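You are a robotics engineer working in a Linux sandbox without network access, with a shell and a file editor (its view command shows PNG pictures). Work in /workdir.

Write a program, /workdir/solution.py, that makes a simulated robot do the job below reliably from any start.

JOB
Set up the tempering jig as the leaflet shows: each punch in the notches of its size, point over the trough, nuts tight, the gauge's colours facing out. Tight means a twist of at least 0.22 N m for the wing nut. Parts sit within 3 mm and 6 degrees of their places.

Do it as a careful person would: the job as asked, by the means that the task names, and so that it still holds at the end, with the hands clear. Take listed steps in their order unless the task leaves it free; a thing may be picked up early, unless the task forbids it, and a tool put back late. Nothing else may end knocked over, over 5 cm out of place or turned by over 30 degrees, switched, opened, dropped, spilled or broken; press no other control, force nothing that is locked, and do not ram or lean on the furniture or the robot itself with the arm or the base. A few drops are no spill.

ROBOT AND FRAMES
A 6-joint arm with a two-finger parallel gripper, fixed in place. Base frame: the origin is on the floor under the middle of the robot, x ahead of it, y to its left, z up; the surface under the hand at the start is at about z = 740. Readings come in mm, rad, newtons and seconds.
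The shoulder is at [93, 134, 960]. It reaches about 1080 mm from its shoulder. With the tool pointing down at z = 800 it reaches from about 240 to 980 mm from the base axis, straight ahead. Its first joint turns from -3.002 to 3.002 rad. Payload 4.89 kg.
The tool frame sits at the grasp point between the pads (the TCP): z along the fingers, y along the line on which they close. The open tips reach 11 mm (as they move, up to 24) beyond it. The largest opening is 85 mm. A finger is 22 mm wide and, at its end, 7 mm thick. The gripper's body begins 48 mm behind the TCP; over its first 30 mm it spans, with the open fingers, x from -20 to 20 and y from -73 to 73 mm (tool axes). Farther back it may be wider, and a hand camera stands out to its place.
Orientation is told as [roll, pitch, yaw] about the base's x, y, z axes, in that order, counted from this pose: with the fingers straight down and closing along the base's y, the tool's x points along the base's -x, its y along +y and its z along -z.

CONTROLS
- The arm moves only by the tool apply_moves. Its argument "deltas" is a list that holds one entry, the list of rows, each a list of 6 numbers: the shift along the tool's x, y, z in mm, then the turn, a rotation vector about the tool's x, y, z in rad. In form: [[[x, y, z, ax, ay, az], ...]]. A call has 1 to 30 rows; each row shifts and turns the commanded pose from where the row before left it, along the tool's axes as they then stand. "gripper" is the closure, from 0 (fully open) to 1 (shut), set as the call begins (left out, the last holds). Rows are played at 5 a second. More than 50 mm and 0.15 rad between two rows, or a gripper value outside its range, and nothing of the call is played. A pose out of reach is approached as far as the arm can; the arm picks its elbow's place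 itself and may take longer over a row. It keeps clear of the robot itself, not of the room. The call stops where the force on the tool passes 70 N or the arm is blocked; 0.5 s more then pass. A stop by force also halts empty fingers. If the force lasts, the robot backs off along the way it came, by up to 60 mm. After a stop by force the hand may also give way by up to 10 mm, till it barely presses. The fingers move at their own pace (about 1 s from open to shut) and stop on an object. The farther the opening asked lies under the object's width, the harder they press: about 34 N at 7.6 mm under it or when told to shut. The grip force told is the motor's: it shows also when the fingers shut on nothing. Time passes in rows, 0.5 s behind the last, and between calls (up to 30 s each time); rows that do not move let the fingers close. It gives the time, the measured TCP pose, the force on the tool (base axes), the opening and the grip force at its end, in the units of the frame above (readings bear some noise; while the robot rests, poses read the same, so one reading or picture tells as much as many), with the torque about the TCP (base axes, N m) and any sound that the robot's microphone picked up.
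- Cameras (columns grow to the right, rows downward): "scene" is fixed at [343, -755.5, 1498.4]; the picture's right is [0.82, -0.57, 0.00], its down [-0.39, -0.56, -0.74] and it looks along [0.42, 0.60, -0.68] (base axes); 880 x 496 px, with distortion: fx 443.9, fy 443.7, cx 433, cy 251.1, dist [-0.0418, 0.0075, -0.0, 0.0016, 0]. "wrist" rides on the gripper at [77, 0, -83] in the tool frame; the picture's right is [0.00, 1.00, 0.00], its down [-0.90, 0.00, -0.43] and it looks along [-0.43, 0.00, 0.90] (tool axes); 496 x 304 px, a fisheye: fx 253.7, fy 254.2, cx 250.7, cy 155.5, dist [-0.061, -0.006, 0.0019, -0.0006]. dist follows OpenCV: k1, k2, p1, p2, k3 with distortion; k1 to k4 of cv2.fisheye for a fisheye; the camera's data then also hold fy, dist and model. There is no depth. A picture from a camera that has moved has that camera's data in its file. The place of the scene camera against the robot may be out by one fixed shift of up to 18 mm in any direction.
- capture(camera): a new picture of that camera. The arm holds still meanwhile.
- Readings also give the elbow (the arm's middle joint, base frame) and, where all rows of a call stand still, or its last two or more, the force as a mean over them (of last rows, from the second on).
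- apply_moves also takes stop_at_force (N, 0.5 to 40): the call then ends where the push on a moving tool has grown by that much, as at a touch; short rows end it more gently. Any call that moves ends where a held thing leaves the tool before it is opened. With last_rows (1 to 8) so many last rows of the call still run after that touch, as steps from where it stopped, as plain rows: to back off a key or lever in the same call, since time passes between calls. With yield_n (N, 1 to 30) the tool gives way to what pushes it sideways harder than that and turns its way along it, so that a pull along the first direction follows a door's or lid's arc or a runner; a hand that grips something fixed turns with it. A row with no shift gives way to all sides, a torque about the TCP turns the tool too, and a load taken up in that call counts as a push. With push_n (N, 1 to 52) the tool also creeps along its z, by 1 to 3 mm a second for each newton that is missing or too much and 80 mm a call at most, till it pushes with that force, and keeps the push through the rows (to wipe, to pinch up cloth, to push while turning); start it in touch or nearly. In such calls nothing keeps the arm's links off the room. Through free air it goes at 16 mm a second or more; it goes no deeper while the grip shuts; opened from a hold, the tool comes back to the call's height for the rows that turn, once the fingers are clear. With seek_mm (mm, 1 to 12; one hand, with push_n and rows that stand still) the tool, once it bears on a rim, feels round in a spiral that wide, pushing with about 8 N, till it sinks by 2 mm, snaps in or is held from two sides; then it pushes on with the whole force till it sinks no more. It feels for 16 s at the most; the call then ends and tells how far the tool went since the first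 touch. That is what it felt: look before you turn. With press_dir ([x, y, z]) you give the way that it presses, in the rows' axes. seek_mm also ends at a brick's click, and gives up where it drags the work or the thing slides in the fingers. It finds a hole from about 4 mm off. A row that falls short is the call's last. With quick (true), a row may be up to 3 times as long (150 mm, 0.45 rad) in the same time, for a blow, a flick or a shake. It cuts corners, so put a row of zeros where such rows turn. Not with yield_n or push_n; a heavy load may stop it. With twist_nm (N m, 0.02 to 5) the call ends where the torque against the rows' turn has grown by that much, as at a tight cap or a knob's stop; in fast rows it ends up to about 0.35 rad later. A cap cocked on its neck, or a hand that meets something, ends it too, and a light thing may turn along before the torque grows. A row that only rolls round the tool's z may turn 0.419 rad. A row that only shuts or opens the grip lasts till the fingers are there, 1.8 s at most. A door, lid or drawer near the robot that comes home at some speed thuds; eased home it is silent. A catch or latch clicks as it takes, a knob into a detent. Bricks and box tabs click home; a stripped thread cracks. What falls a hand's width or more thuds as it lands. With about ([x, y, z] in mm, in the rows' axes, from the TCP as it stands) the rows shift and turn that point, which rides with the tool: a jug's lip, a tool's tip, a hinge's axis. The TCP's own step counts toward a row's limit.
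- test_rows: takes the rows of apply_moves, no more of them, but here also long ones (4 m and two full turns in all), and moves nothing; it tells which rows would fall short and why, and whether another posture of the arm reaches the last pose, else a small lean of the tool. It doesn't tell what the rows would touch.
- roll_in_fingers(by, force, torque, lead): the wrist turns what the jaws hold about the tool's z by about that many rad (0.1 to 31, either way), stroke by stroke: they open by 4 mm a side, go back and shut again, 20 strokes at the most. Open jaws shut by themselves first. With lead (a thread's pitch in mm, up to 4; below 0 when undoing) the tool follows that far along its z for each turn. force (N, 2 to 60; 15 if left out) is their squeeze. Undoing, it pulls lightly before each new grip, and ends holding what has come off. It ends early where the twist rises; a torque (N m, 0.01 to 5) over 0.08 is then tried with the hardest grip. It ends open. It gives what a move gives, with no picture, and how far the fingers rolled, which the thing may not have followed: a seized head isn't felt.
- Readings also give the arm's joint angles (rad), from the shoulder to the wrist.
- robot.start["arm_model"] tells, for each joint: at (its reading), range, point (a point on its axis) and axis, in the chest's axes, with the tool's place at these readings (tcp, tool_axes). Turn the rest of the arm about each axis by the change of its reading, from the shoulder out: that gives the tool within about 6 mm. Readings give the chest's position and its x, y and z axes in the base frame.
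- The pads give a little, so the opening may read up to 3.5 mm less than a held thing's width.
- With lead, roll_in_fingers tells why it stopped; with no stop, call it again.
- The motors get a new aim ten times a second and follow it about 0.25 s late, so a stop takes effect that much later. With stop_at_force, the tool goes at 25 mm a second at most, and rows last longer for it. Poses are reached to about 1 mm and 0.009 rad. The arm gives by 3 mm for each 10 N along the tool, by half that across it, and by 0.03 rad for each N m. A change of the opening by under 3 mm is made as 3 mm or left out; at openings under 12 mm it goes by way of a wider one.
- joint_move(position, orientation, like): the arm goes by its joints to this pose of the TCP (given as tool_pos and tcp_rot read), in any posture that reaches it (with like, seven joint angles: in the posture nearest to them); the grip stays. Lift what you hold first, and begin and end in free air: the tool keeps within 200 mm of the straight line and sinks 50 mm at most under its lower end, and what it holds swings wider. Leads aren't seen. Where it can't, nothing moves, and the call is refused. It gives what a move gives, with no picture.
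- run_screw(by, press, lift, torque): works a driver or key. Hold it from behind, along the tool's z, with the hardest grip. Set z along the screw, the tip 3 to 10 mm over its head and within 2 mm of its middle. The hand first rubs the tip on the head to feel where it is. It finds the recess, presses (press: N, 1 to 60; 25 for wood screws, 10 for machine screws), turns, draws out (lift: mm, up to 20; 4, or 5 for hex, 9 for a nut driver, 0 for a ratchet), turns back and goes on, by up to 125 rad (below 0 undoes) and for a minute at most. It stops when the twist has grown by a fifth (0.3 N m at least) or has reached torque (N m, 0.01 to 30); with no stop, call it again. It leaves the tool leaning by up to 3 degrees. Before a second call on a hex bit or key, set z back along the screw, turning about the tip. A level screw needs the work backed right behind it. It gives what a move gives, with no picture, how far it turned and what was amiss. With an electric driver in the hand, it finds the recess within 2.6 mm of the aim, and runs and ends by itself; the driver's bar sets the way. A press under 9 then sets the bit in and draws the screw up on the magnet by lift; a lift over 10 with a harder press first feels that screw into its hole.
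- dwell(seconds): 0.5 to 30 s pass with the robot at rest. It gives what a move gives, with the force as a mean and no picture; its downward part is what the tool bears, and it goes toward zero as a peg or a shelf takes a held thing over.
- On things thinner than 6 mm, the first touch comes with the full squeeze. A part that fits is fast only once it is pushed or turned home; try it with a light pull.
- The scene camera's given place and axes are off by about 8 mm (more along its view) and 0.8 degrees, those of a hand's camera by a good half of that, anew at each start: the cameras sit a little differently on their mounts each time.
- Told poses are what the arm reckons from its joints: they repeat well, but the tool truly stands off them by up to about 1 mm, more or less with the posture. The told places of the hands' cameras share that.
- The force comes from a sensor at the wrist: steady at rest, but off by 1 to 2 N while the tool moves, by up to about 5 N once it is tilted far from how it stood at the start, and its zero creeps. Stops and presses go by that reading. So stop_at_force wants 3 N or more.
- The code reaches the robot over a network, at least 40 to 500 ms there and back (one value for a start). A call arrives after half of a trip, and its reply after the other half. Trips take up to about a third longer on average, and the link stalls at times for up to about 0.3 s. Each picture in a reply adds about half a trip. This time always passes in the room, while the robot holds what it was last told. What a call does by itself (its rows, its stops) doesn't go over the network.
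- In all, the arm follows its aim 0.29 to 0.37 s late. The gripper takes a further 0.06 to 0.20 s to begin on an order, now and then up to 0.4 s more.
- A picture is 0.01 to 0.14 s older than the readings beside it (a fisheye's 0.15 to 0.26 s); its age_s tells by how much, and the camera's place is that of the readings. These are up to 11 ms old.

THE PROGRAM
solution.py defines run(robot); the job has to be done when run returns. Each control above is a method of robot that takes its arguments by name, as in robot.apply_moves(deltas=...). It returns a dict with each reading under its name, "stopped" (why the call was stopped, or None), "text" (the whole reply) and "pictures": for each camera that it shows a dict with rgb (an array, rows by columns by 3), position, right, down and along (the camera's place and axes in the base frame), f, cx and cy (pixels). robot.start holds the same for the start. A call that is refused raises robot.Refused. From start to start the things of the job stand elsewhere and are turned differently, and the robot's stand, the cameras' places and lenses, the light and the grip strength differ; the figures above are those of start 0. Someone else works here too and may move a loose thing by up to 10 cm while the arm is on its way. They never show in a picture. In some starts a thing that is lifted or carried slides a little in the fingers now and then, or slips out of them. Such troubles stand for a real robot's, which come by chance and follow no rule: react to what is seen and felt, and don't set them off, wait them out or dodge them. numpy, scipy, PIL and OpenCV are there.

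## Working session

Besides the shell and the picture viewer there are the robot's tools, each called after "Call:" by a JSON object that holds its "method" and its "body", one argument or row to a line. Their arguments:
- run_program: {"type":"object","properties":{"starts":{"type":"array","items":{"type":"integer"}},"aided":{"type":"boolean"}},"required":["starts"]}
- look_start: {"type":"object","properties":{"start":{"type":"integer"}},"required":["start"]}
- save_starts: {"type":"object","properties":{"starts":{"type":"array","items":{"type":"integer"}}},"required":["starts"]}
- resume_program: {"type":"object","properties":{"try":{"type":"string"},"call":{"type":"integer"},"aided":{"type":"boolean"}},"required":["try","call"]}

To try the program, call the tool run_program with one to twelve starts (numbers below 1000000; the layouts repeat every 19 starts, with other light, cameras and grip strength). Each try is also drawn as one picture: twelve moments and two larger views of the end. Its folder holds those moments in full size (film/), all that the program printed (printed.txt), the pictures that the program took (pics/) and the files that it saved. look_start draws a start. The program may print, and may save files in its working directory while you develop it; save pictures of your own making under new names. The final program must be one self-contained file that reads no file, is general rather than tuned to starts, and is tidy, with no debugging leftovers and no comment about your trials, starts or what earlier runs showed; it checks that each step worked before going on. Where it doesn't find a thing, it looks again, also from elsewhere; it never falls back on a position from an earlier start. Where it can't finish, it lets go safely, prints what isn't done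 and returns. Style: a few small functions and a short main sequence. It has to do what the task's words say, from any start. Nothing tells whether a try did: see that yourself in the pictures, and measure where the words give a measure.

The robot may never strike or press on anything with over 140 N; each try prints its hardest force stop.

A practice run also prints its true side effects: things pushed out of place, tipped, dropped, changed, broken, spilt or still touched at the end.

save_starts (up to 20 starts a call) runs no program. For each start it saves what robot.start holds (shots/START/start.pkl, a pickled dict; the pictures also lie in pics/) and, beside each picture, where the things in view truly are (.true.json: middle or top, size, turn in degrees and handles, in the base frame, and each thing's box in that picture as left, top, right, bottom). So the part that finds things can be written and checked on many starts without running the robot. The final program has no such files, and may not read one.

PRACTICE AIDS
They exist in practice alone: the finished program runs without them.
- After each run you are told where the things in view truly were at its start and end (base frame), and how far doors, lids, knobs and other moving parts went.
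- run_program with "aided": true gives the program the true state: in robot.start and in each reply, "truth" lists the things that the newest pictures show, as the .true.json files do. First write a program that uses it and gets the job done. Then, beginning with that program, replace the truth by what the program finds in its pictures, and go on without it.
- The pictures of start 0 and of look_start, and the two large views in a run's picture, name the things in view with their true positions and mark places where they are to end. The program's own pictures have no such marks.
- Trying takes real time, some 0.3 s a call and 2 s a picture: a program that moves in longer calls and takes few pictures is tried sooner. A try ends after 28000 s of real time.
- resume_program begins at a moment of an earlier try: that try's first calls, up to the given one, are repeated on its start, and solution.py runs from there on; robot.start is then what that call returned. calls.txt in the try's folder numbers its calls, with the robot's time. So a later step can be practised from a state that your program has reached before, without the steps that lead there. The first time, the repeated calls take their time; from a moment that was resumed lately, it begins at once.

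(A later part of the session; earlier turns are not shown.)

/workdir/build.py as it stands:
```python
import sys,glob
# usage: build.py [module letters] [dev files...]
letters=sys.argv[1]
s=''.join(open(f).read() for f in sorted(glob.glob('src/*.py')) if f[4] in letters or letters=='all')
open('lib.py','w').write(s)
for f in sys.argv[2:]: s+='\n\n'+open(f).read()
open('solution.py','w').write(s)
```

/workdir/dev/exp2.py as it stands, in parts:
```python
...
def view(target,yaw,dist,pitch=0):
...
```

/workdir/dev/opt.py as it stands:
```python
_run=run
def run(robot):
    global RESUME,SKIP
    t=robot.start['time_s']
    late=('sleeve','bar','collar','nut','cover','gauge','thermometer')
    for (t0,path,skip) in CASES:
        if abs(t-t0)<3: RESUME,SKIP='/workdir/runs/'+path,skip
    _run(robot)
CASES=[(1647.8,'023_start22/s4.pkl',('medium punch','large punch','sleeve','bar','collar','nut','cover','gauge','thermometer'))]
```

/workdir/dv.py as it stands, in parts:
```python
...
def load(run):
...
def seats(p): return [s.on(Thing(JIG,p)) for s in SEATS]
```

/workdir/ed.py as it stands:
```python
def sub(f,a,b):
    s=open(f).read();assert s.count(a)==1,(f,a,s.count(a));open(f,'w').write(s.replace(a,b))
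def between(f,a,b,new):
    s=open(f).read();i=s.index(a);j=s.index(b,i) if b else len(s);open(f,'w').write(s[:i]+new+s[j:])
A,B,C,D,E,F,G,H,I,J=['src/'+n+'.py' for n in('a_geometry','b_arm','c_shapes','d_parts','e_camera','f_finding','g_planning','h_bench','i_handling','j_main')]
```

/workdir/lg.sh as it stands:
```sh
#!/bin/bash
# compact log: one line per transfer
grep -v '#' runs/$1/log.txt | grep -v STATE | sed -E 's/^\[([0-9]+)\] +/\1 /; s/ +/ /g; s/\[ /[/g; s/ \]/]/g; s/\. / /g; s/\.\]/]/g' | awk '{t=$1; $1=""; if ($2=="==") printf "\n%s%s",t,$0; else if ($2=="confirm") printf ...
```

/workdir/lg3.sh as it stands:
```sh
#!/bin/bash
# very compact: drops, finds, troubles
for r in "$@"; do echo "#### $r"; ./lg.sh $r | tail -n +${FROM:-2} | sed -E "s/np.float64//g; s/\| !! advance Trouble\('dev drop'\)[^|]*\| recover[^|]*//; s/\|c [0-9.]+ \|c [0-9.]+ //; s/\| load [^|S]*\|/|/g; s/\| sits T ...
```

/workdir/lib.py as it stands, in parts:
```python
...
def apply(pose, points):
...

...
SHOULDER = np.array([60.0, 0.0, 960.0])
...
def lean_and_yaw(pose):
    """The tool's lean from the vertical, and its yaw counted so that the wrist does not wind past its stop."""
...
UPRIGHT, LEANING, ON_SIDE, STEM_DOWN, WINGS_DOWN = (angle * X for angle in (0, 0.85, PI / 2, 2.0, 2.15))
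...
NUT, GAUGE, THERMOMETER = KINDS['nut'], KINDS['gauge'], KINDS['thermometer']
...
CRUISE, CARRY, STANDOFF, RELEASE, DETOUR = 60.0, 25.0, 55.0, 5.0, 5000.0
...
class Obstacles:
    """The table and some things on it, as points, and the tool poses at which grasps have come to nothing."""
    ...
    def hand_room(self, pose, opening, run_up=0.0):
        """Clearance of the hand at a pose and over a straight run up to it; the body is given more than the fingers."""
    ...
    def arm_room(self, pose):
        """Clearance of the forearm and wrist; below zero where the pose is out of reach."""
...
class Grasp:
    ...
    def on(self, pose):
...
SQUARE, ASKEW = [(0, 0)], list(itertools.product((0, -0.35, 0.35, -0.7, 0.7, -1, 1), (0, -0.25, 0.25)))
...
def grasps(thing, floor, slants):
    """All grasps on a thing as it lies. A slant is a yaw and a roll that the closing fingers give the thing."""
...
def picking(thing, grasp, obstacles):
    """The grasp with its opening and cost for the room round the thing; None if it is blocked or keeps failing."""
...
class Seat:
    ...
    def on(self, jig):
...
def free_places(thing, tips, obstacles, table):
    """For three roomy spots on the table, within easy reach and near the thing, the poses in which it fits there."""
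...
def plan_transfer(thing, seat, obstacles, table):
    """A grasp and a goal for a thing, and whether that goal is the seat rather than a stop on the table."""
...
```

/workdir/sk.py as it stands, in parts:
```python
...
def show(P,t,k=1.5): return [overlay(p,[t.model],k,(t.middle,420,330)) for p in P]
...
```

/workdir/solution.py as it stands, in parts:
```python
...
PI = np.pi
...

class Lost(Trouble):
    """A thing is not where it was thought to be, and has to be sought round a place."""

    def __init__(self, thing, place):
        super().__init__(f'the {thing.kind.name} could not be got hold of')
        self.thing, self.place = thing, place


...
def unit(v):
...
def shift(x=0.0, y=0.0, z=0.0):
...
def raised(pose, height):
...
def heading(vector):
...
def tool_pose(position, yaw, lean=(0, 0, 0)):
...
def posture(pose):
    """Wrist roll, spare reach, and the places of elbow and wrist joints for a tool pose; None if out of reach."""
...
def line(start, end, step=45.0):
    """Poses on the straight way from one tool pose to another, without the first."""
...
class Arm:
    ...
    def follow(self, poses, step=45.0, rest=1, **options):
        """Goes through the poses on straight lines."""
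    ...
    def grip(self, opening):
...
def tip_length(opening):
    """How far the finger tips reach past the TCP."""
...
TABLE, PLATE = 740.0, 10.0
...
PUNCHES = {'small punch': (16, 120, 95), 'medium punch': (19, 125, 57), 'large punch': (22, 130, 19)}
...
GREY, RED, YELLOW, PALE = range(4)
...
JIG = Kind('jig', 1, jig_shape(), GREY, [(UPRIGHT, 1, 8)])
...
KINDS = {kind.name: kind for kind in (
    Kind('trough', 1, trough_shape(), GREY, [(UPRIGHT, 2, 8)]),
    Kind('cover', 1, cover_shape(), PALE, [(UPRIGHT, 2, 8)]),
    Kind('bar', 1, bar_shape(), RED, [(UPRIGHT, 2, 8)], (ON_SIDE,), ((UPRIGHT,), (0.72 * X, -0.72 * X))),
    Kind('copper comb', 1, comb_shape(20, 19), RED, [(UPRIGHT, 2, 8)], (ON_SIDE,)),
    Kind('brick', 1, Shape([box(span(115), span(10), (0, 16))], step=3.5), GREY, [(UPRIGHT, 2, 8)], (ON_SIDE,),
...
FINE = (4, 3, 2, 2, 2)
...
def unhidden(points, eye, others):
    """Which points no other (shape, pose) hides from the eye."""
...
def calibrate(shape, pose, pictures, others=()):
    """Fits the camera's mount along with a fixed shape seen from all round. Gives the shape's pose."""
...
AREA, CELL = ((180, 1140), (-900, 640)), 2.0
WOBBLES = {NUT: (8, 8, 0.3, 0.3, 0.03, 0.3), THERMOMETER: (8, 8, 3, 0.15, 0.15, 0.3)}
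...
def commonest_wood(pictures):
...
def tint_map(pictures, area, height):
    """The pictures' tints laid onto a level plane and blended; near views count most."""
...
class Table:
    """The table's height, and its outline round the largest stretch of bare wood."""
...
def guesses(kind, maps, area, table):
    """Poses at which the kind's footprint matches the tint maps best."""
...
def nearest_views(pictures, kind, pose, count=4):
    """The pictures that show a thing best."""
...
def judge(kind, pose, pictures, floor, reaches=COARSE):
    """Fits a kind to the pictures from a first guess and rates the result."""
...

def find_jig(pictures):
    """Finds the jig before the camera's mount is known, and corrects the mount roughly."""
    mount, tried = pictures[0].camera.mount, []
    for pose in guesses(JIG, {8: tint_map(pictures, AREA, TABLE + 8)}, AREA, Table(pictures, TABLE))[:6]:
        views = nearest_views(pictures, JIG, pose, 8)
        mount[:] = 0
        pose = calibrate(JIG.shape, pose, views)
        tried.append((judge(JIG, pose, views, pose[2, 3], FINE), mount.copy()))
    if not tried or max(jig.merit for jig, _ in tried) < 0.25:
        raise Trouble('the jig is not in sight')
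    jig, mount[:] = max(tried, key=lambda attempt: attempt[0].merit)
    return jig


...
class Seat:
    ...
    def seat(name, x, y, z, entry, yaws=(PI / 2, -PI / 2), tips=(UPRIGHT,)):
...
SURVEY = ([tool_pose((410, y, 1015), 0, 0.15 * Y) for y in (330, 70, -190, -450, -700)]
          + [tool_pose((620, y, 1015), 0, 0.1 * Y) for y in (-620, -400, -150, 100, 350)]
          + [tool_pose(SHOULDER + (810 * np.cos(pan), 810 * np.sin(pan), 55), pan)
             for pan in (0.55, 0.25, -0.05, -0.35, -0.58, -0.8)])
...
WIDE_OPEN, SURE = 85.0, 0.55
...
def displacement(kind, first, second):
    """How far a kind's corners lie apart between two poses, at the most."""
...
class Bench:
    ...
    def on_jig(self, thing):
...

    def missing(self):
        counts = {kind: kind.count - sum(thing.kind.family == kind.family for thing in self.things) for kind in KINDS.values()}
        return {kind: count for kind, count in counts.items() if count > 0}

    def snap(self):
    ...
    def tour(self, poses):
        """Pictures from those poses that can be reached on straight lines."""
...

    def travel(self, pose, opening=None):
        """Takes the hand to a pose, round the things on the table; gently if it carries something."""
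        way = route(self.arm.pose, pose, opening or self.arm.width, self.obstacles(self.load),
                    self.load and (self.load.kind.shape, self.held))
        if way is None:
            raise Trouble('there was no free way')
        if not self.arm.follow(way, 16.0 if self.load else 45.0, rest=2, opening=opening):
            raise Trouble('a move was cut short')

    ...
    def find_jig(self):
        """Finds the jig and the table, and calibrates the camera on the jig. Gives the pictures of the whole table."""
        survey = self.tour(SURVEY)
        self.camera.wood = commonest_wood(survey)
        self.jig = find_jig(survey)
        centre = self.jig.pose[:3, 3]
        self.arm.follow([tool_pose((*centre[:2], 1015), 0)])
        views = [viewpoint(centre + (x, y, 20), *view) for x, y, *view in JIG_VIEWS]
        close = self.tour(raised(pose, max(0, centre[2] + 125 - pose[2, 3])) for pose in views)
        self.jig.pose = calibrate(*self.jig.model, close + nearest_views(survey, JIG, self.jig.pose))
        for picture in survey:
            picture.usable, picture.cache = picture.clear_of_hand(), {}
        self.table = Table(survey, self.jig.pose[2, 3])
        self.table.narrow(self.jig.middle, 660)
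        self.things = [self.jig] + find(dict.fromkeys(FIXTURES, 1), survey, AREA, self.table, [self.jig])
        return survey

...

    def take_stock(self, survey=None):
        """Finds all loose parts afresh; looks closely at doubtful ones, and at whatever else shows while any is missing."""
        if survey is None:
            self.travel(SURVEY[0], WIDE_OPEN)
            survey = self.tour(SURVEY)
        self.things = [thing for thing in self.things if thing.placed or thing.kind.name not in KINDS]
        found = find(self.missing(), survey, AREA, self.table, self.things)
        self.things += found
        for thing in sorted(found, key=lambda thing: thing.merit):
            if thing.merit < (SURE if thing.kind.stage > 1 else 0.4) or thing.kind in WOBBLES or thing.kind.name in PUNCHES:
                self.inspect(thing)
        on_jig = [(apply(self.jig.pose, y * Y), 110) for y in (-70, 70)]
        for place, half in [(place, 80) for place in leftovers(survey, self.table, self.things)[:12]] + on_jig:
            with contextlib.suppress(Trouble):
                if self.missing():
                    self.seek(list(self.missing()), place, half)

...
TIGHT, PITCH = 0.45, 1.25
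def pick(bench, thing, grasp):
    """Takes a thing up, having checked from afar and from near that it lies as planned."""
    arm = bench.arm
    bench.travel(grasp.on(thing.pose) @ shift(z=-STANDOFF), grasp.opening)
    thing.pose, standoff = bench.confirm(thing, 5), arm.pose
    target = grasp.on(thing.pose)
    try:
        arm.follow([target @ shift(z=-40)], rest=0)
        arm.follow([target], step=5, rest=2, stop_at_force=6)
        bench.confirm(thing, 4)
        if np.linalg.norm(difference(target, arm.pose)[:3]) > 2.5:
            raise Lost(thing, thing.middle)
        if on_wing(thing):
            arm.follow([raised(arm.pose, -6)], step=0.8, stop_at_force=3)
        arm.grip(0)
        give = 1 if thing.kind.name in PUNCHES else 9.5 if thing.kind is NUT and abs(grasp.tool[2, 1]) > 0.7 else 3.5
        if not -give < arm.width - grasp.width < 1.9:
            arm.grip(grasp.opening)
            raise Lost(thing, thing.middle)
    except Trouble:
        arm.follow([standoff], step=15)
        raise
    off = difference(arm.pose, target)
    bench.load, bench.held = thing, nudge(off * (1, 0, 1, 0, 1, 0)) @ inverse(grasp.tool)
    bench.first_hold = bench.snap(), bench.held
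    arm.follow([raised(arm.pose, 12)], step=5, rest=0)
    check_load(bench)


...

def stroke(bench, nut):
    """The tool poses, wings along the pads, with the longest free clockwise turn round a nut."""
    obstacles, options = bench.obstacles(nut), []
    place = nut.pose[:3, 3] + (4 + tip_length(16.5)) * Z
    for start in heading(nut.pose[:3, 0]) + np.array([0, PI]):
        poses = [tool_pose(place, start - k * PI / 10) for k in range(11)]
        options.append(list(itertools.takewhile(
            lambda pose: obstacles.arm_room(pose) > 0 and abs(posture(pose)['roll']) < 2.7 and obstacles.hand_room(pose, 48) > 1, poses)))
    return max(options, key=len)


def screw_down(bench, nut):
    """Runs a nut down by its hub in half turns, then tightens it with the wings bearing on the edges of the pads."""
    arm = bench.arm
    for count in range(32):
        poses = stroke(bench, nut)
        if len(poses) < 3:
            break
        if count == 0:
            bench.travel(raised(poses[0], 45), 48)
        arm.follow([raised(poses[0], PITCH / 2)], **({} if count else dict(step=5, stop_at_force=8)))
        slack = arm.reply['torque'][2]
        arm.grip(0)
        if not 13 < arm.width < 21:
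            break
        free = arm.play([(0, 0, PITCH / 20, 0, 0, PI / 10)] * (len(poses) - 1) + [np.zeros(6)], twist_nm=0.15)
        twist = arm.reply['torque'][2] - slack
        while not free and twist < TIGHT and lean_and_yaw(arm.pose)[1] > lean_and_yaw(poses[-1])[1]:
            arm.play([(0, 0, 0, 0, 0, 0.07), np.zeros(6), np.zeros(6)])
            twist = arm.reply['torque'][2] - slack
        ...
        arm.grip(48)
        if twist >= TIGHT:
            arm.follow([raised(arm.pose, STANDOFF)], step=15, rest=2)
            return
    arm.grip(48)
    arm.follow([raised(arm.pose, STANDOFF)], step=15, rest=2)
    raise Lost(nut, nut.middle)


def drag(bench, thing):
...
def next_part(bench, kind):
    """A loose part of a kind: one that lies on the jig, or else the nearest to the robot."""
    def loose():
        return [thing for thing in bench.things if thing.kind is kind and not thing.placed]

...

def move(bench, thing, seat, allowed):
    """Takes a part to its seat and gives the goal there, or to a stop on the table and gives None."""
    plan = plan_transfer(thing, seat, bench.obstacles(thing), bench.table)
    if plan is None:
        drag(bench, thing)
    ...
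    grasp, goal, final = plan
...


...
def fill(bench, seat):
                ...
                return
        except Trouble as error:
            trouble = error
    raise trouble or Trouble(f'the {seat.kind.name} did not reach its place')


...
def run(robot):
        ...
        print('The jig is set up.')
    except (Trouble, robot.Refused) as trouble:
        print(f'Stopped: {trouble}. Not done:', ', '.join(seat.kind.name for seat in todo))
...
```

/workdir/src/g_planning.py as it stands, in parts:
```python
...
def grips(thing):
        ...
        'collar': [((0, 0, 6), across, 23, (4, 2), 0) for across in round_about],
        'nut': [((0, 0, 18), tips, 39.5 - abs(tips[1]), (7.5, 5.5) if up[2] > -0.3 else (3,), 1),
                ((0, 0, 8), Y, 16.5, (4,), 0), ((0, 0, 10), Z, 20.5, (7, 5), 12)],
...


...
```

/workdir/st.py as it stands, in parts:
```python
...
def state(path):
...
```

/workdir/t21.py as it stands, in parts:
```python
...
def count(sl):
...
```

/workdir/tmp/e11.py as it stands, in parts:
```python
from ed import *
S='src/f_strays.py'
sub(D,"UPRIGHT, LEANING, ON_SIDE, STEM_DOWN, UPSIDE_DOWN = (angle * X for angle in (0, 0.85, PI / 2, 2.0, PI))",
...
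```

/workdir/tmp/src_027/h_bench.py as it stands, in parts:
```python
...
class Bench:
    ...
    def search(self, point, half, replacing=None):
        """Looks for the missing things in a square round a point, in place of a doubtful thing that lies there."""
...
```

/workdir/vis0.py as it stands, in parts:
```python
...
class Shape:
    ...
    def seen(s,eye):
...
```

```bash
cd /workdir; for r in 023_start25 023_start39; do W=300 ./lg3.sh $r | tail -6; ls runs/$r | tr '\n' ' '; done; grep -E '^(81[0-6]) ' runs/023_start25/calls.txt; grep -E '^(77[5-9]|780) ' runs/023_start39/calls.txt; grep -E '#(81[2-6]) ' runs/023_start25/log.txt | cut -c1-200;  grep -E '#(77[6-9]|780) ' runs/023_start39/log.txt | cut -c1-200
```

```text
1648 == sleeve [578 -175 762] (True, 18, 32, 0, 0) |w18.0 |OK
1683 == sleeve [785 -505 762] (True, 18, 32, 10, 9) |w18.0 | DROP jig sleeve [57 -150 131] | fallen sleeve[723, -177, 750]:0.68 [-0 1 0]
1728 == sleeve [723 -177 750] (True, 18, 32, 45, 44) |w16.3 |OK
1780 == bar [773 351 751] (True, 10.6, 25, 0, 0) |w12.0 | DROP jig bar [42 77 133] | fallen bar[692, 79, 802]:0.41 [-0.01 -0.94 -0.35]
1844 == bar [692 79 802] None | !! advance Trouble('the bar could not be reached') 0.29 
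1844 == bar [692 79 802] None | !! advance Trouble('the bar could not be reached') 0.29
calls.txt film film.png log.txt pics pics.pkl printed.txt s1.pkl s10.pkl s11.pkl s12.pkl s2.pkl s3.pkl s4.pkl s5.pkl s6.pkl s7.pkl s8.pkl s9.pkl seek126.pkl seek176.pkl seek201.pkl seek250.pkl seek312.pkl seek358.pkl seek407.pkl seek456.pkl seek474.pkl seek524.pkl seek573.pkl seek622.pkl seek670.pkl seek719.pkl seek765.pkl seek813.pkl solution.py stock103.pkl 1508 == large punch [672 -271 760] (True, 22, 36, 1, 9) |w22.0 |OK
1551 == sleeve [599 -434 762] (True, 18, 32, 0, 0) |w18.0 | DROP mid sleeve [-49 -256 81] | fallen sleeve[646, -360, 762]:0.70 [0 -0 1]
1583 == sleeve [646 -360 762] (True, 18, 32, 0, 0) |w18.0 |OK
1628 == sleeve [570 -534 762] (True, 18, 32, 0, 0) |w16.5 | DROP jig sleeve [-20 -47 108] | fallen sleeve[638, -126, 764]:0.55 [0 1 -0.02]
1696 == sleeve [638 -126 764] None | !! advance Trouble('the sleeve could not be reached') 0.5 
1859 == sleeve [638 -126 764] None | !! advance Trouble('the sleeve could not be reached') 0.5
calls.txt film film.png log.txt pics pics.pkl printed.txt s1.pkl s10.pkl s11.pkl s2.pkl s3.pkl s4.pkl s5.pkl s6.pkl s7.pkl s8.pkl s9.pkl seek105.pkl seek113.pkl seek121.pkl seek129.pkl seek137.pkl seek145.pkl seek153.pkl seek161.pkl seek169.pkl seek177.pkl seek202.pkl seek251.pkl seek297.pkl seek344.pkl seek389.pkl seek439.pkl seek489.pkl seek538.pkl seek582.pkl seek630.pkl seek681.pkl seek730.pkl seek778.pkl seek97.pkl solution.py stock177.pkl 810 1831.1 s apply_moves
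811 1831.2 s capture
812 1834.4 s apply_moves
813 1834.5 s capture
814 1855.2 s apply_moves
775 1752.4 s capture
776 1759.4 s apply_moves
777 1762.0 s apply_moves
778 1762.1 s capture
779 1793.6 s apply_moves
[1813] #812 t1834 apply {'gripper': 0.0, 'rows': 11, 'sum': [-40.61, 92.23, -7.66, 0.55, 0.24, -0.0]} -> p[667.6, 35.3, 869.5] r[-0.555, 0.229, 2.028] F[-0.7, -0.8, 0.2] M[0.02, -0.02, 0.03] w85.2 g0.
[1814] #813 capture 252
[1852] #814 t1855 apply {'rows': 4, 'sum': [29.89, -67.31, -108.11, -0.0, -0.0, 0.0]} -> p[667.7, 35.6, 1000.4] r[-0.555, 0.229, 2.028] F[-0.2, -0.7, -0.7] M[0.02, -0.03, 0.01] w85.2 g0.1  
[1672] #776 t1759 apply {'gripper': 0.0, 'rows': 30, 'sum': [-8.73, -15.98, -14.84, -0.0, -0.0, -3.88]} -> p[693.2, -172.7, 903.5] r[0.002, -0.002, 1.265] F[0.2, -0.2, -0.9] M[0.04, 0.02, -0.01] w85.1
[1673] #777 t1762 apply {'gripper': 0.0, 'rows': 10, 'sum': [7.47, 2.25, 15.15, 0.0, -0.0, -0.83]} -> p[691.4, -180.8, 888.6] r[0.004, -0.002, 2.093] F[0.4, -0.7, -0.8] M[0.09, 0.06, 0.0] w85.1 g0.0  
[1673] #778 capture 259
[1869] #779 t1794 apply {'rows': 4, 'sum': [0.33, 0.02, -112.19, -0.0, -0.0, 0.0]} -> p[691.3, -180.5, 1000.9] r[0.002, -0.002, 2.093] F[0.0, 0.5, -1.0] M[-0.07, 0.01, -0.04] w85.1 g0.1  
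```

```bash
cd /workdir; cat > t39.py <<'E'
from sk import *
for run,st,seek,name in (('027_start69','s15','seek571','ra'),('023_start25','s12','seek813','rb'),('023_start39','s11','seek778','rc')):
    s=pickle.load(open(f'runs/{run}/{st}.pkl','rb'));d=pickle.load(open(f'runs/{run}/{seek}.pkl','rb'));n,p,m=d['best']
    c=[i for i,t in enumerate(s['things']) if t[0]==n and not t[3]];i=min(c,key=lambda i:np.linalg.norm(s['things'][i][1][:3,3]-SHOULDER))
    s['things'][i]=(n,p,m,False);s['n']=int(seek[4:]);pickle.dump(s,open(f'runs/{run}/{name}.pkl','wb'))
    F,T,cam=state(f'runs/{run}/{name}.pkl');b=F[i];seat=seats(F[0].pose)[sum(t.placed for t in F)];t0=time.time()
    p=plan_transfer(b,seat,Obstacles([t for t in F if t is not b],T),T)
    ln=lambda P:np.degrees(np.linalg.norm(lean_and_yaw(P)[0])).round()
    print(name,n,p and (p[2],p[0].width,ln(p[0].on(b.pose)),ln(p[1]@p[0].tool),p[1][2,:3]),round(time.time()-t0),flush=True)
E
export OMP_NUM_THREADS=1 OPENBLAS_NUM_THREADS=1; timeout 500 python t39.py
python - <<'E'
s=open('dev/opt.py').read()
s=s[:s.index('CASES=[')]+"CASES=[(1179.8,'027_start69/ra.pkl',('cover','gauge','thermometer')),(1834.5,'023_start25/rb.pkl',('collar','nut','cover','gauge','thermometer')),(1762.1,'023_start39/rc.pkl',('collar','nut','cover','gauge','thermometer'))]\n"
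open('dev/opt.py','w').write(s)
E
python build.py all dev/harness.py dev/trace.py dev/opt.py
```

```text
ra nut None 5
rb bar (False, 21, np.float64(20.0), np.float64(49.0), array([ 0.  , -0.66,  0.75])) 1
rc sleeve (False, 43, np.float64(10.0), np.float64(10.0), array([0., 1., 0.])) 2
```

```bash
cd /workdir; cat > t37.py <<'E'
from sk import *
F,T,cam=state(f'runs/027_start69/ra.pkl');seat=seats(F[0].pose)[15]
b=min([t for t in F if t.kind is NUT and not t.placed],key=lambda t:np.linalg.norm(t.middle-SHOULDER))
O=Obstacles([t for t in F if t is not b],T)
ln=lambda P:np.degrees(np.linalg.norm(lean_and_yaw(P)[0])).round()
print(b.pose,T.height,apply(b.pose,NUT.shape.corners)[:,2].min())
for g in grasps(b,O.floor,SQUARE):
    r=picking(b,g,O);p=g.on(b.pose);print(g.width,ln(p),p[:3,3],r and r.cost,O.hand_room(p,g.width),O.hand_room(p,48,STANDOFF),O.arm_room(p))
    if r:
        goals=next(free_places(b,(ON_SIDE,),O,T))
        print([(ln(q@g.tool),round(O.hand_room(q@g.tool,g.width+RELEASE,STANDOFF),1),round(O.hand_room(q@g.tool,g.width),1),round(O.arm_room(q@g.tool))) for q in goals][:3])
E
export OMP_NUM_THREADS=1 OPENBLAS_NUM_THREADS=1; timeout 100 python t37.py
```

```text
[[   0.16   -0.54   -0.83  562.83]
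 [  -0.99   -0.09   -0.13 -437.39]
 [  -0.      0.84   -0.55  753.68]
 [   0.      0.      0.      1.  ]] 740.0861136825663 739.8566194970457
39.49962540957944 0.0 [ 547.96 -439.75  762.81] 6.536659961071267 1.6673716797442921 3.057158521276506 110.72099147066854
[(np.float64(33.0), np.float64(1.3), np.float64(0.7), 89), (np.float64(33.0), np.float64(1.3), np.float64(0.7), -1), (np.float64(33.0), np.float64(1.3), np.float64(0.7), 89)]
39.49962540957944 0.0 [ 547.96 -439.75  762.81] 6.536659961071267 1.6673716797442921 3.057158521276506 110.72099147066854
[(np.float64(33.0), np.float64(1.3), np.float64(0.7), 89), (np.float64(33.0), np.float64(1.3), np.float64(0.7), 89), (np.float64(33.0), np.float64(1.3), np.float64(0.7), 89)]
```

```bash
cd /workdir; sed -i 's/(7.5, 5.5) if up\[2\] > -0.3 else (3,)/(7.5, 5.5) if up[2] > -0.3 else (2,)/' src/g_planning.py; python build.py all; export OMP_NUM_THREADS=1 OPENBLAS_NUM_THREADS=1; timeout 500 python t39.py; python build.py all dev/harness.py dev/trace.py dev/opt.py
```

```text
ra nut (False, np.float64(39.49962540957944), np.float64(0.0), np.float64(33.0), array([0., 1., 0.])) 2
rb bar (False, 21, np.float64(20.0), np.float64(49.0), array([ 0.  , -0.66,  0.75])) 1
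rc sleeve (False, 43, np.float64(10.0), np.float64(10.0), array([0., 1., 0.])) 2
```

Call:
{"method": "resume_program", "body": {
  "try": "027_start69",
  "call": 571,
  "aided": true
}}

```text
start 69: the program ran to its end; ended at 1908 s after 330 calls; force stops 0; side effects: none; picture: runs/028_start69/film.png
truly, at the start (base frame, mm): tempering jig base middle [695.0, -55.0, 784.0], turned -90.0 degrees; firebrick strip middle [667.0, 144.0, 748.0], turned -2.0 degrees; copper comb middle [622.0, 422.0, 749.0], turned -171.0 degrees; steel comb middle [645.0, 213.0, 757.0], turned -169.0 degrees; quench trough middle [840.0, -45.0, 748.0], turned -90.0 degrees; small hardened punch middle [610.0, -301.0, 748.0], turned -69.0 degrees; medium hardened punch middle [541.0, -346.0, 749.0], turned 95.0 degrees; large hardened punch middle [741.0, -329.0, 751.0], turned -86.0 degrees; large hardened punch middle [912.0, -462.0, 751.0], turned 7.0 degrees; medium hardened punch middle [937.0, -327.0, 749.0], turned -145.0 degrees; small hardened punch middle [511.0, 45.0, 748.0], turned -171.0 degrees; clamp bar middle [738.0, 286.0, 751.0], turned -1.0 degrees; spacer sleeve middle [558.0, -459.0, 762.0], turned -106.0 degrees; brass collar middle [542.0, -586.0, 744.0], turned -39.0 degrees; spacer sleeve middle [392.0, -376.0, 762.0], turned 61.0 degrees; brass collar middle [552.0, -209.0, 744.0], turned -137.0 degrees
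truly, at the end (base frame, mm): tempering jig base middle [695.0, -55.0, 784.0], turned -90.0 degrees; copper comb middle [752.0, -55.0, 775.0], turned -90.0 degrees; steel comb middle [708.0, -55.0, 767.0], turned -90.0 degrees; quench trough middle [653.0, -55.0, 758.0], turned -90.0 degrees; small hardened punch middle [722.0, 40.0, 785.0], turned 180.0 degrees; medium hardened punch middle [719.0, -112.0, 783.0], turned -180.0 degrees; large hardened punch middle [717.0, -74.0, 782.0], turned -180.0 degrees; large hardened punch middle [717.0, -36.0, 782.0], turned 180.0 degrees; medium hardened punch middle [719.0, 2.0, 783.0], turned -180.0 degrees; small hardened punch middle [721.0, -150.0, 785.0], turned -180.0 degrees; clamp bar middle [724.0, -55.0, 804.0], turned -90.0 degrees; spacer sleeve middle [725.0, 79.0, 772.0], turned 10.0 degrees; brass collar middle [726.0, 80.0, 806.0], turned -33.0 degrees; spacer sleeve middle [725.0, -189.0, 772.0], turned -157.0 degrees; brass collar middle [725.0, -191.0, 806.0], turned 23.0 degrees; heat cover middle [760.0, 352.0, 756.0], turned -2.0 degrees
The jig is set up.
```

```bash
cd /workdir; FROM=1 W=400 ./lg3.sh 028_start69
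```

```text
#### 028_start69

3 == nut [554 -439 748] (False, (39.5), 53, 0, 33) |w39.9 | load [1.6 1.1 12.5] 1.44 SLID | fallen nut[570, -438, 748]:0.70/89/-19 [-0.32 0.95 0.01]
42 == nut [570 -438 748] (False, (39.2), 53, 0, 62) |w38.7 | fallen nut[570, -454, 751]:0.67/1/-0 [-0.01 -0.02 1]
78 == nut [570 -454 751] (True, 16.5, 30, 1, 0) |w3.9 | !! lower Trouble('the nut turned in the fingers') 0.79 | !! lower Trouble('the nut turned in the fingers') 0.79 | fallen nut[704, -321, 751]:0.66/0/-0 [-0 0 1] | jig 0.2 0.65
143 == nut [704 -321 751] (True, 16.5, 30, 0, 0) |w16.8 | screwed |OK
390 == nut [870 -271 748] (False, (39.2), 53, 0, 62) |w39.3 | fallen nut[721, -351, 751]:0.64/1/0 [0 -0.01 1]
432 == nut [721 -351 751] (True, 16.5, 30, 0, 0) |w16.8 | screwed |OK
```

Call:
{"method": "resume_program", "body": {
  "try": "023_start25",
  "call": 813,
  "aided": true
}}

```text
start 25: the program ran to its end; ended at 1933 s after 48 calls; force stops 0; side effects: none; picture: runs/029_start25/film.png
truly, at the start (base frame, mm): tempering jig base middle [695.0, -5.0, 784.0], turned -90.0 degrees; firebrick strip middle [679.0, 172.0, 748.0], turned 1.0 degrees; copper comb middle [830.0, 489.0, 749.0], turned -6.0 degrees; steel comb middle [706.0, 262.0, 757.0], turned 175.0 degrees; quench trough middle [840.0, 5.0, 748.0], turned -90.0 degrees; small hardened punch middle [797.0, -260.0, 748.0], turned -87.0 degrees; medium hardened punch middle [548.0, 36.0, 749.0], turned -95.0 degrees; large hardened punch middle [722.0, -253.0, 751.0], turned -92.0 degrees; large hardened punch middle [388.0, -376.0, 751.0], turned -178.0 degrees; medium hardened punch middle [907.0, -282.0, 749.0], turned -173.0 degrees; small hardened punch middle [648.0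, -268.0, 748.0], turned 60.0 degrees; clamp bar middle [773.0, 351.0, 751.0], turned 0.0 degrees; spacer sleeve middle [786.0, -505.0, 762.0], turned 98.0 degrees; brass collar middle [510.0, -123.0, 744.0], turned -20.0 degrees; spacer sleeve middle [401.0, -217.0, 762.0], turned 136.0 degrees; brass collar middle [527.0, -427.0, 744.0], turned -124.0 degrees
truly, at the end (base frame, mm): tempering jig base middle [695.0, -5.0, 784.0], turned -90.0 degrees; firebrick strip middle [752.0, -5.0, 758.0], turned 90.0 degrees; copper comb middle [752.0, -5.0, 775.0], turned 90.0 degrees; steel comb middle [708.0, -5.0, 767.0], turned 90.0 degrees; quench trough middle [652.0, -5.0, 758.0], turned 90.0 degrees; small hardened punch middle [722.0, 90.0, 785.0], turned 180.0 degrees; medium hardened punch middle [720.0, -62.0, 783.0], turned -180.0 degrees; large hardened punch middle [716.0, 15.0, 782.0], turned -180.0 degrees; large hardened punch middle [717.0, -24.0, 782.0], turned 180.0 degrees; medium hardened punch middle [719.0, 52.0, 783.0], turned -180.0 degrees; small hardened punch middle [720.0, -100.0, 785.0], turned -180.0 degrees; clamp bar middle [725.0, -4.0, 804.0], turned -90.0 degrees; spacer sleeve middle [725.0, 129.0, 772.0], turned -172.0 degrees; brass collar middle [510.0, -123.0, 744.0], turned -20.0 degrees; spacer sleeve middle [725.0, -140.0, 772.0], turned 89.0 degrees; brass collar middle [527.0, -427.0, 744.0], turned -124.0 degrees
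The jig is set up.
```

Call:
{"method": "resume_program", "body": {
  "try": "023_start39",
  "call": 778,
  "aided": true
}}

```text
start 39: the program ran to its end; ended at 1977 s after 95 calls; force stops 0; side effects: none; picture: runs/030_start39/film.png
truly, at the start (base frame, mm): tempering jig base middle [695.0, -105.0, 784.0], turned -90.0 degrees; firebrick strip middle [758.0, 107.0, 748.0], turned -12.0 degrees; copper comb middle [729.0, 189.0, 749.0], turned -2.0 degrees; steel comb middle [558.0, 88.0, 757.0], turned 84.0 degrees; quench trough middle [846.0, -71.0, 748.0], turned -93.0 degrees; small hardened punch middle [839.0, -312.0, 748.0], turned -94.0 degrees; medium hardened punch middle [710.0, -307.0, 749.0], turned -12.0 degrees; large hardened punch middle [705.0, -372.0, 751.0], turned 4.0 degrees; large hardened punch middle [523.0, -118.0, 751.0], turned -95.0 degrees; medium hardened punch middle [921.0, -436.0, 749.0], turned 42.0 degrees; small hardened punch middle [497.0, -267.0, 748.0], turned 125.0 degrees; clamp bar middle [719.0, 235.0, 751.0], turned -1.0 degrees; spacer sleeve middle [598.0, -434.0, 762.0], turned -174.0 degrees; brass collar middle [836.0, -410.0, 744.0], turned -17.0 degrees; spacer sleeve middle [570.0, -534.0, 762.0], turned -122.0 degrees; brass collar middle [426.0, -298.0, 744.0], turned -79.0 degrees
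truly, at the end (base frame, mm): tempering jig base middle [695.0, -105.0, 784.0], turned -90.0 degrees; copper comb middle [752.0, -105.0, 775.0], turned -90.0 degrees; steel comb middle [708.0, -104.0, 767.0], turned 90.0 degrees; quench trough middle [653.0, -105.0, 758.0], turned 90.0 degrees; small hardened punch middle [723.0, -9.0, 785.0], turned -180.0 degrees; medium hardened punch middle [719.0, -161.0, 783.0], turned -180.0 degrees; large hardened punch middle [717.0, -86.0, 782.0], turned 180.0 degrees; large hardened punch middle [717.0, -123.0, 782.0], turned 179.0 degrees; medium hardened punch middle [719.0, -48.0, 783.0], turned -180.0 degrees; small hardened punch middle [722.0, -199.0, 785.0], turned 179.0 degrees; clamp bar middle [725.0, -105.0, 804.0], turned 90.0 degrees; spacer sleeve middle [725.0, -239.0, 772.0], turned -42.0 degrees; brass collar middle [836.0, -410.0, 744.0], turned -17.0 degrees; spacer sleeve middle [724.0, 31.0, 772.0], turned -172.0 degrees; brass collar middle [426.0, -298.0, 744.0], turned -79.0 degrees; heat cover middle [841.0, 358.0, 756.0], turned 25.0 degrees
The jig is set up.
```

```bash
cd /workdir; cat > t40.py <<'E'
import re,sys,glob
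for run in sorted(glob.glob('runs/027_*')):
    out=[];turn=0;last=None;L=open(run+'/log.txt').read().split('\n')
    for i,l in enumerate(L):
        m=re.search(r"'twist_nm': 0.15, 'rows': (\d+).*M\[([^]]*)\]",l)
        if m:
            s=re.search(r'stopped in row (\d+)',l);turn+=(int(s[1]) if s else int(m[1])-1)*18
        m=re.search(r"'rows': 3, 'sum': \[0.0, 0.0, 0.0, 0.0, 0.0, 0.07\].*M\[([^]]*)\]",l)
        if m: last=m[1].split(',')[-1]
        if 'screwed' in l:
            z=[x for x in L[i:i+30] if 'sits' in x][0];z=re.findall(r'-?\d+\.\d*',z)
            out.append(f'{turn}deg M{last} dz{z[2]}');turn=0
    print(run[5:],*out,sep=' | ')
E
python t40.py
```

```text
027_start57 | 2214deg M 0.56 dz0.8 | 2214deg M 0.5 dz0.2
027_start60 | 2232deg M 0.45 dz0.3 | 2214deg M 0.52 dz0.3
027_start61 | 2232deg M 0.57 dz0.5 | 2214deg M 0.61 dz0.5
027_start64 | 2232deg M 0.53 dz0.5 | 2214deg M 0.48 dz-0.2
027_start67 | 2214deg M 0.43 dz0.6 | 2250deg M 0.48 dz-0.2
027_start69 | 2232deg M 0.52 dz-0.1 | 2232deg M 0.49 dz-0.9
027_start70 | 2232deg M 0.52 dz0.3 | 2214deg M 0.5 dz-0.2
027_start72 | 2214deg M 0.56 dz0.8 | 2214deg M 0.56 dz0.1
027_start73 | 2232deg M 0.51 dz0.6 | 2214deg M 0.49 dz0.2
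027_start74 | 2232deg M 0.59 dz-0.1 | 2232deg M 0.54 dz-0.4
027_start75 | 2214deg M 0.49 dz-0.1 | 2214deg M 0.46 dz-0.2
027_start77 | 2232deg M 0.5 dz0.4 | 2232deg M 0.46 dz-0.3
```

```bash
cd /workdir; cat > tmp/e13.py <<'E'
from ed import *
S='src/f_strays.py'
sub(A,'''class Lost(Trouble):''','''class Missing(Exception):
    """A thing that the job needs is nowhere to be seen."""


class Lost(Trouble):''')
between(F,"def find_jig(pictures):",None,'''def find_jig(pictures):
    """Finds the jig before the camera's mount is known, and corrects the mount roughly; None if it does not show."""
    mount, tried = pictures[0].camera.mount, [(0.25, None, np.zeros(6))]
    for pose in guesses(JIG, {8: tint_map(pictures, AREA, TABLE + 8)}, AREA, Table(pictures, TABLE))[:6]:
        views = nearest_views(pictures, JIG, pose, 8)
        mount[:] = 0
        pose = calibrate(JIG.shape, pose, views)
        jig = judge(JIG, pose, views, pose[2, 3], FINE)
        tried.append((jig.merit, jig, mount.copy()))
    _, jig, mount[:] = max(tried, key=lambda attempt: attempt[0])
    return jig
''')
sub(H,'''    def travel(self''','''    def survey(self, share):
        """Pictures of the whole table, each taken some share of the way from one survey pose to the next."""
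        ways = [[start] + line(start, end) for start, end in zip(SURVEY, SURVEY[1:] + SURVEY[-1:])]
        return self.tour(way[int(share * len(way))] for way in ways)

    def travel(self''')
sub(H,'''        """Finds the jig and the table, and calibrates the camera on the jig. Gives the pictures of the whole table."""
        survey = self.tour(SURVEY)
        self.camera.wood = commonest_wood(survey)
        self.jig = find_jig(survey)
''','''        """Finds the jig and the table, and calibrates the camera on the jig. Gives the pictures of the whole table."""
        for share in (0, 0.5):
            survey = self.survey(share)
            self.camera.wood = commonest_wood(survey)
            self.jig = find_jig(survey)
            if self.jig:
                break
        else:
            raise Missing('no jig was found')
''')
between(H,"    def take_stock(","        self.things = [thing for thing in self.things if thing.placed or",'''    def take_stock(self, survey):
        """Finds all loose parts afresh. Looks closely at doubtful ones, and at all else while any is missing."""
''')
sub(H,'''            if thing.merit < (SURE if thing.kind.stage > 1 else 0.4) or thing.kind in WOBBLES or thing.kind.name in PUNCHES:
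''','''            unsure = thing.merit < (SURE if thing.kind.stage > 1 else 0.4)
            if unsure or thing.kind in WOBBLES or thing.kind.name in PUNCHES:
''')
sub(H,'''    def missing(self):
        counts = {kind: kind.count - sum(thing.kind.family == kind.family for thing in self.things) for kind in KINDS.values()}
        return {kind: count for kind, count in counts.items() if count > 0}
''','''    def loose(self, kind):
        return [thing for thing in self.things if thing.kind is kind and not thing.placed]

    def missing(self):
        families = [thing.kind.family for thing in self.things]
        counts = {kind: kind.count - families.count(kind.family) for kind in KINDS.values()}
        return {kind: count for kind, count in counts.items() if count > 0}
''')
between(J,"    def loose():","\n\ndef move(",'''    for share in (0.5, 0, 0.25, 0.75):
        if not bench.loose(kind):
            bench.travel(SURVEY[0], WIDE_OPEN)
            bench.take_stock(bench.survey(share))
    if not bench.loose(kind):
        raise Missing(f'no {kind.name} was found')
    return min(bench.loose(kind), key=lambda thing: (not bench.on_jig(thing), np.linalg.norm(thing.middle - SHOULDER)))
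''')
sub(J,"except (Trouble, robot.Refused) as trouble:","except (Trouble, Missing, ValueError, robot.Refused) as trouble:")
E
PYTHONPATH=. python tmp/e13.py && python build.py all; awk 'length>120 {print FILENAME":"FNR": "$0}' src/*.py; python -m pyflakes solution.py 2>&1 | head; python - <<'E'
import re
s=open('/workdir/solution.py').read()
names=set(re.findall(r'\b[A-Za-z_][A-Za-z_0-9]*\b',s))
defs=set(re.findall(r'(?:def|class) (\w+)',s))|{n for n in names if n.isupper() and len(n)>1}
print([n for n in defs if len(re.findall(r'\b'+n+r'\b',s))<2])
E
```

```text
src/c_shapes.py:62:         self.points, self.tangents, self.left, self.right = points[keep], unit(end - start)[keep], left[keep], right[keep]
src/f_finding.py:64:         labels, _ = ndimage.label(ndimage.binary_opening(tint_map(pictures, AREA, height)[..., GREY] < 0.25, iterations=4))
src/f_strays.py:139:         new = all(thing.kind is not other.kind or displacement(thing.kind, thing.pose, other.pose) > 8 for other in rivals)
src/g_planning.py:202:     if failures > 2 or any(obstacles.arm_room(other) < 0 for other in (pose, pose @ shift(z=-STANDOFF), raised(pose, 40))):
src/g_planning.py:286:     """Pairs of a grasp and a free place on the table, first those in which the thing rests most like in a given pose."""
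src/h_bench.py:83:             views = [view for view in views if obstacles.arm_room(view) > 10 and obstacles.hand_room(view, WIDE_OPEN) > 17]
src/h_bench.py:90:             return (novelty + 150 * unit(eye - point) @ side + 100 * unhidden(point[None], eye, tall)[0] - 40 * np.hypot(*view[:2, 2])
src/i_handling.py:120:             lambda pose: obstacles.arm_room(pose) > 0 and abs(posture(pose)['roll']) < 2.7 and obstacles.hand_room(pose, 48) > 1, poses)))
src/j_main.py:56:     """Empties the hand, looks for what has slipped out of it or has been lost, and checks that the jig has not moved."""
python3.13: No module named pyflakes
['INTER_CUBIC', 'INTER_AREA', 'DIST_L2', 'INTER_LINEAR', 'TCP']
```

```bash
cd /workdir; cat > tmp/e14.py <<'E'
from ed import *
S='src/f_strays.py'
sub(C,"        self.points, self.tangents, self.left, self.right = points[keep], unit(end - start)[keep], left[keep], right[keep]\n",
"        self.points, self.tangents = points[keep], unit(end - start)[keep]\n        self.left, self.right = left[keep], right[keep]\n")
sub(F,"        labels, _ = ndimage.label(ndimage.binary_opening(tint_map(pictures, AREA, height)[..., GREY] < 0.25, iterations=4))\n",
"        bare = ndimage.binary_opening(tint_map(pictures, AREA, height)[..., GREY] < 0.25, iterations=4)\n        labels, _ = ndimage.label(bare)\n")
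sub(S,"        new = all(thing.kind is not other.kind or displacement(thing.kind, thing.pose, other.pose) > 8 for other in rivals)\n",
"        new = all(displacement(thing.kind, thing.pose, other.pose) > 8 for other in rivals if other.kind is thing.kind)\n")
sub(G,"    if failures > 2 or any(obstacles.arm_room(other) < 0 for other in (pose, pose @ shift(z=-STANDOFF), raised(pose, 40))):\n",
"    if failures > 2 or min(map(obstacles.arm_room, (pose, pose @ shift(z=-STANDOFF), raised(pose, 40)))) < 0:\n")
sub(G,"first those in which the thing rests most like in a given pose.","first those where the thing rests most like a given pose.")
sub(H,"            views = [view for view in views if obstacles.arm_room(view) > 10 and obstacles.hand_room(view, WIDE_OPEN) > 17]\n",
"            views = [view for view in views\n                     if obstacles.arm_room(view) > 10 and obstacles.hand_room(view, WIDE_OPEN) > 17]\n")
sub(H,"""            return (novelty + 150 * unit(eye - point) @ side + 100 * unhidden(point[None], eye, tall)[0] - 40 * np.hypot(*view[:2, 2])
                    - 8 * abs(lean_and_yaw(view)[1] - lean_and_yaw(self.arm.pose)[1]))
""","""            effort = 40 * np.hypot(*view[:2, 2]) + 8 * abs(lean_and_yaw(view)[1] - lean_and_yaw(self.arm.pose)[1])
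            return novelty + 150 * unit(eye - point) @ side + 100 * unhidden(point[None], eye, tall)[0] - effort
""")
between(I,"def stroke(","def screw_down",'''def stroke(bench, nut):
    """The tool poses, wings along the pads, with the longest free clockwise turn round a nut."""
    def free(pose):
        return obstacles.arm_room(pose) > 0 and abs(posture(pose)['roll']) < 2.7 and obstacles.hand_room(pose, 48) > 1

    obstacles, place = bench.obstacles(nut), nut.pose[:3, 3] + (4 + tip_length(16.5)) * Z
    return max((list(itertools.takewhile(free, (tool_pose(place, start - k * PI / 10) for k in range(11))))
                for start in heading(nut.pose[:3, 0]) + np.array([0, PI])), key=len)


''')
sub(J,"and checks that the jig has not moved.","and checks whether the jig has moved.")
sub(J,"Empties the hand, looks for what has slipped out of it or has been lost, and checks whether the jig has moved.","Empties the hand, looks for what has slipped or been lost, and checks whether the jig has moved.")
E
PYTHONPATH=. python tmp/e14.py && python build.py all; awk 'length>120 {print FILENAME":"FNR": "$0}' src/*.py; python - <<'E'
import re,ast
s=open('/workdir/solution.py').read()
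t=ast.parse(s)
defs=set()
for n in ast.walk(t):
    if isinstance(n,(ast.FunctionDef,ast.ClassDef)): defs.add(n.name)
    if isinstance(n,ast.Name) and isinstance(n.ctx,ast.Store): defs.add(n.id)
    if isinstance(n,ast.alias): defs.add(n.asname or n.name)
    if isinstance(n,ast.Attribute) and isinstance(n.ctx,ast.Store): defs.add(n.attr)
print([n for n in defs if len(re.findall(r'\b'+n+r'\b',s))<2])
# unused locals
for f in ast.walk(t):
    if isinstance(f,ast.FunctionDef):
        st={n.id for n in ast.walk(f) if isinstance(n,ast.Name) and isinstance(n.ctx,ast.Store)}|{a.arg for a in f.args.args}
        ld={n.id for n in ast.walk(f) if isinstance(n,ast.Name) and isinstance(n.ctx,ast.Load)}
        if st-ld-{'_','self'}: print(f.name,st-ld-{'_','self'})
import builtins
ld={n.id for n in ast.walk(t) if isinstance(n,ast.Name) and isinstance(n.ctx,ast.Load)}
args={a.arg for n in ast.walk(t) if isinstance(n,(ast.FunctionDef,ast.Lambda)) for a in n.args.args}
print('undefined',ld-defs-args-set(dir(builtins)))
E
grep -n "FREE\b\|Camera\b\|\.blend\|blend" solution.py | head -20
```

```text
[]
calibrate {'mount'}
undefined set()
483:class Camera:
541:    def sample(self, image, pixels, blend=cv2.INTER_LINEAR):
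543:        return cv2.remap(image, pixels[..., 0], pixels[..., 1], blend)
743:    """The pictures' tints laid onto a level plane and blended; near views count most."""
1407:FREE = (3, 3, 3, 0.05, 0.05, 0.05)
1426:        self.arm, self.camera = Arm(robot), Camera()
1580:        pose, support = max((fit(thing.kind.shape, start, pictures, FREE, COARSE, others) for start in starts),
```

```bash
cd /workdir; cat > tmp/e15.py <<'E'
from ed import *
sub(I,'''        if twist >= TIGHT:
            arm.follow([raised(arm.pose, STANDOFF)], step=15, rest=2)
            return
    arm.grip(48)
    arm.follow([raised(arm.pose, STANDOFF)], step=15, rest=2)
    raise Lost(nut, nut.middle)
''','''        if twist >= TIGHT:
            break
    arm.grip(48)
    arm.follow([raised(arm.pose, STANDOFF)], step=15, rest=2)
    if twist < TIGHT:
        raise Lost(nut, nut.middle)
    print(f'A wing nut is tight at {twist:.2f} N m.')
''')
sub(I,'''    arm = bench.arm
    for count in range(32):''','''    arm, twist = bench.arm, 0.0
    for count in range(32):''')
sub(J,'''        except Trouble as error:
            trouble = error
''','''        except Trouble as error:
            trouble = error
            print(f'Working on the {seat.kind.name}: {trouble}.')
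''')
E
PYTHONPATH=. python tmp/e15.py && python build.py all; sed -n '/^def screw_down/,/^def drag/p' solution.py; sed -n '/^# -* the job/,$p' solution.py; python -c "import lib"; cp solution.py tmp/final_v1.py
```

```text
def screw_down(bench, nut):
    """Runs a nut down by its hub in half turns, then tightens it with the wings bearing on the edges of the pads."""
    arm, twist = bench.arm, 0.0
    for count in range(32):
        poses = stroke(bench, nut)
        if len(poses) < 3:
            break
        if count == 0:
            bench.travel(raised(poses[0], 45), 48)
        arm.follow([raised(poses[0], PITCH / 2)], **({} if count else dict(step=5, stop_at_force=8)))
        slack = arm.reply['torque'][2]
        arm.grip(0)
        if not 13 < arm.width < 21:
            break
        free = arm.play([(0, 0, PITCH / 20, 0, 0, PI / 10)] * (len(poses) - 1) + [np.zeros(6)], twist_nm=0.15)
        twist = arm.reply['torque'][2] - slack
        while not free and twist < TIGHT and lean_and_yaw(arm.pose)[1] > lean_and_yaw(poses[-1])[1]:
            arm.play([(0, 0, 0, 0, 0, 0.07), np.zeros(6), np.zeros(6)])
            twist = arm.reply['torque'][2] - slack
        nut.pose = shift(*nut.pose[:3, 3]) @ turn((heading(arm.pose[:3, 0]) + 0.4 * (not free)) * Z)
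        arm.grip(48)
        if twist >= TIGHT:
            break
    arm.grip(48)
    arm.follow([raised(arm.pose, STANDOFF)], step=15, rest=2)
    if twist < TIGHT:
        raise Lost(nut, nut.middle)
    print(f'A wing nut is tight at {twist:.2f} N m.')


def drag(bench, thing):
# ---------------------------------------------------------------- the job

def next_part(bench, kind):
    """A loose part of a kind: one that lies on the jig, or else the nearest to the robot."""
    for share in (0.5, 0, 0.25, 0.75):
        if not bench.loose(kind):
            bench.travel(SURVEY[0], WIDE_OPEN)
            bench.take_stock(bench.survey(share))
    if not bench.loose(kind):
        raise Missing(f'no {kind.name} was found')
    return min(bench.loose(kind), key=lambda thing: (not bench.on_jig(thing), np.linalg.norm(thing.middle - SHOULDER)))


def move(bench, thing, seat, allowed):
    """Takes a part to its seat and gives the goal there, or to a stop on the table and gives None."""
    plan = plan_transfer(thing, seat, bench.obstacles(thing), bench.table)
    if plan is None:
        drag(bench, thing)
        raise Lost(thing, thing.middle)
    grasp, goal, final = plan
    bench.tried.append(grasp.on(thing.pose))
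    pick(bench, thing, grasp)
    lower(bench, goal, *((seat.entry, allowed) if final else (8, 8)))
    if final and thing.kind.name in PUNCHES:
        butt_up(bench, goal)
    let_go(bench)
    if final:
        return goal
    bench.seek([thing.kind], thing.middle, 40, thing)
    return None


def advance(bench, seat):
    """Brings a part one step towards its seat; tells whether it now sits there."""
    thing, allowed = next_part(bench, seat.kind), 13 if seat.kind is NUT else 2.5
    if thing.kind is GAUGE:
        bench.face_colours(thing)
    goal = min(seat.poses, key=lambda pose: displacement(thing.kind, thing.pose, pose))
    if not seated(thing, goal, allowed):
        goal = move(bench, thing, seat, allowed)
        if goal is None:
            return False
    if thing.kind is NUT:
        thing.pose = goal
        screw_down(bench, thing)
        goal = thing.pose
    if not sits(bench, thing, goal):
        raise Trouble(f'the {thing.kind.name} does not sit in its place')
    thing.pose, thing.placed = goal, True
    return True


def recover(bench, trouble):
    """Empties the hand, looks for what has slipped or been lost, and checks whether the jig has moved."""
    thing = bench.load
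    if thing:
        bench.arm.play([np.zeros(6)] * 3)
        if holding(bench):
            put_aside(bench)
        else:
            thing.pose, bench.load = bench.arm.pose @ bench.held, None
        bench.seek([thing.kind], np.r_[thing.middle[:2], bench.table.height], 130, thing)
    elif isinstance(trouble, Lost):
        kinds = [kind for kind in KINDS.values() if kind.family == trouble.thing.kind.family]
        bench.seek(kinds, np.r_[trouble.place[:2], bench.table.height], 130, trouble.thing)
    bench.check_jig()


def fill(bench, seat):
    """Works at a seat until its part sits there."""
    trouble, bench.tried = None, []
    for _ in range(25):
        try:
            if trouble:
                recover(bench, trouble)
            trouble = None
            if advance(bench, seat.on(bench.jig)):
                return
        except Trouble as error:
            trouble = error
            print(f'Working on the {seat.kind.name}: {trouble}.')
    raise trouble or Trouble(f'the {seat.kind.name} did not reach its place')


def stand_back(bench):
    """Sets down whatever is still held, and raises the hand."""
    arm = bench.arm
    if bench.load and holding(bench):
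        with contextlib.suppress(Trouble):
            put_aside(bench)
    arm.follow([raised(arm.pose, max(0, 1000 - arm.pose[2, 3]))])


def run(robot):
    bench, todo = Bench(robot), list(SEATS)
    try:
        bench.take_stock(bench.find_jig())
        while todo:
            fill(bench, todo[0])
            todo.pop(0)
        print('The jig is set up.')
    except (Trouble, Missing, ValueError, robot.Refused) as trouble:
        print(f'Stopped: {trouble}. Not done:', ', '.join(seat.kind.name for seat in todo))
    stand_back(bench)
```

```bash
cd /workdir; cat > tmp/e16.py <<'E'
from ed import *
sub(J,'''        else:
            thing.pose, bench.load = bench.arm.pose @ bench.held, None
''','''        else:
            print(f'The {thing.kind.name} has dropped out of the fingers.')
            thing.pose, bench.load = bench.arm.pose @ bench.held, None
''')
E
PYTHONPATH=. python tmp/e16.py && python build.py all; python -c "import lib"; cp solution.py tmp/final_v1.py
```

```text
(no output)
```

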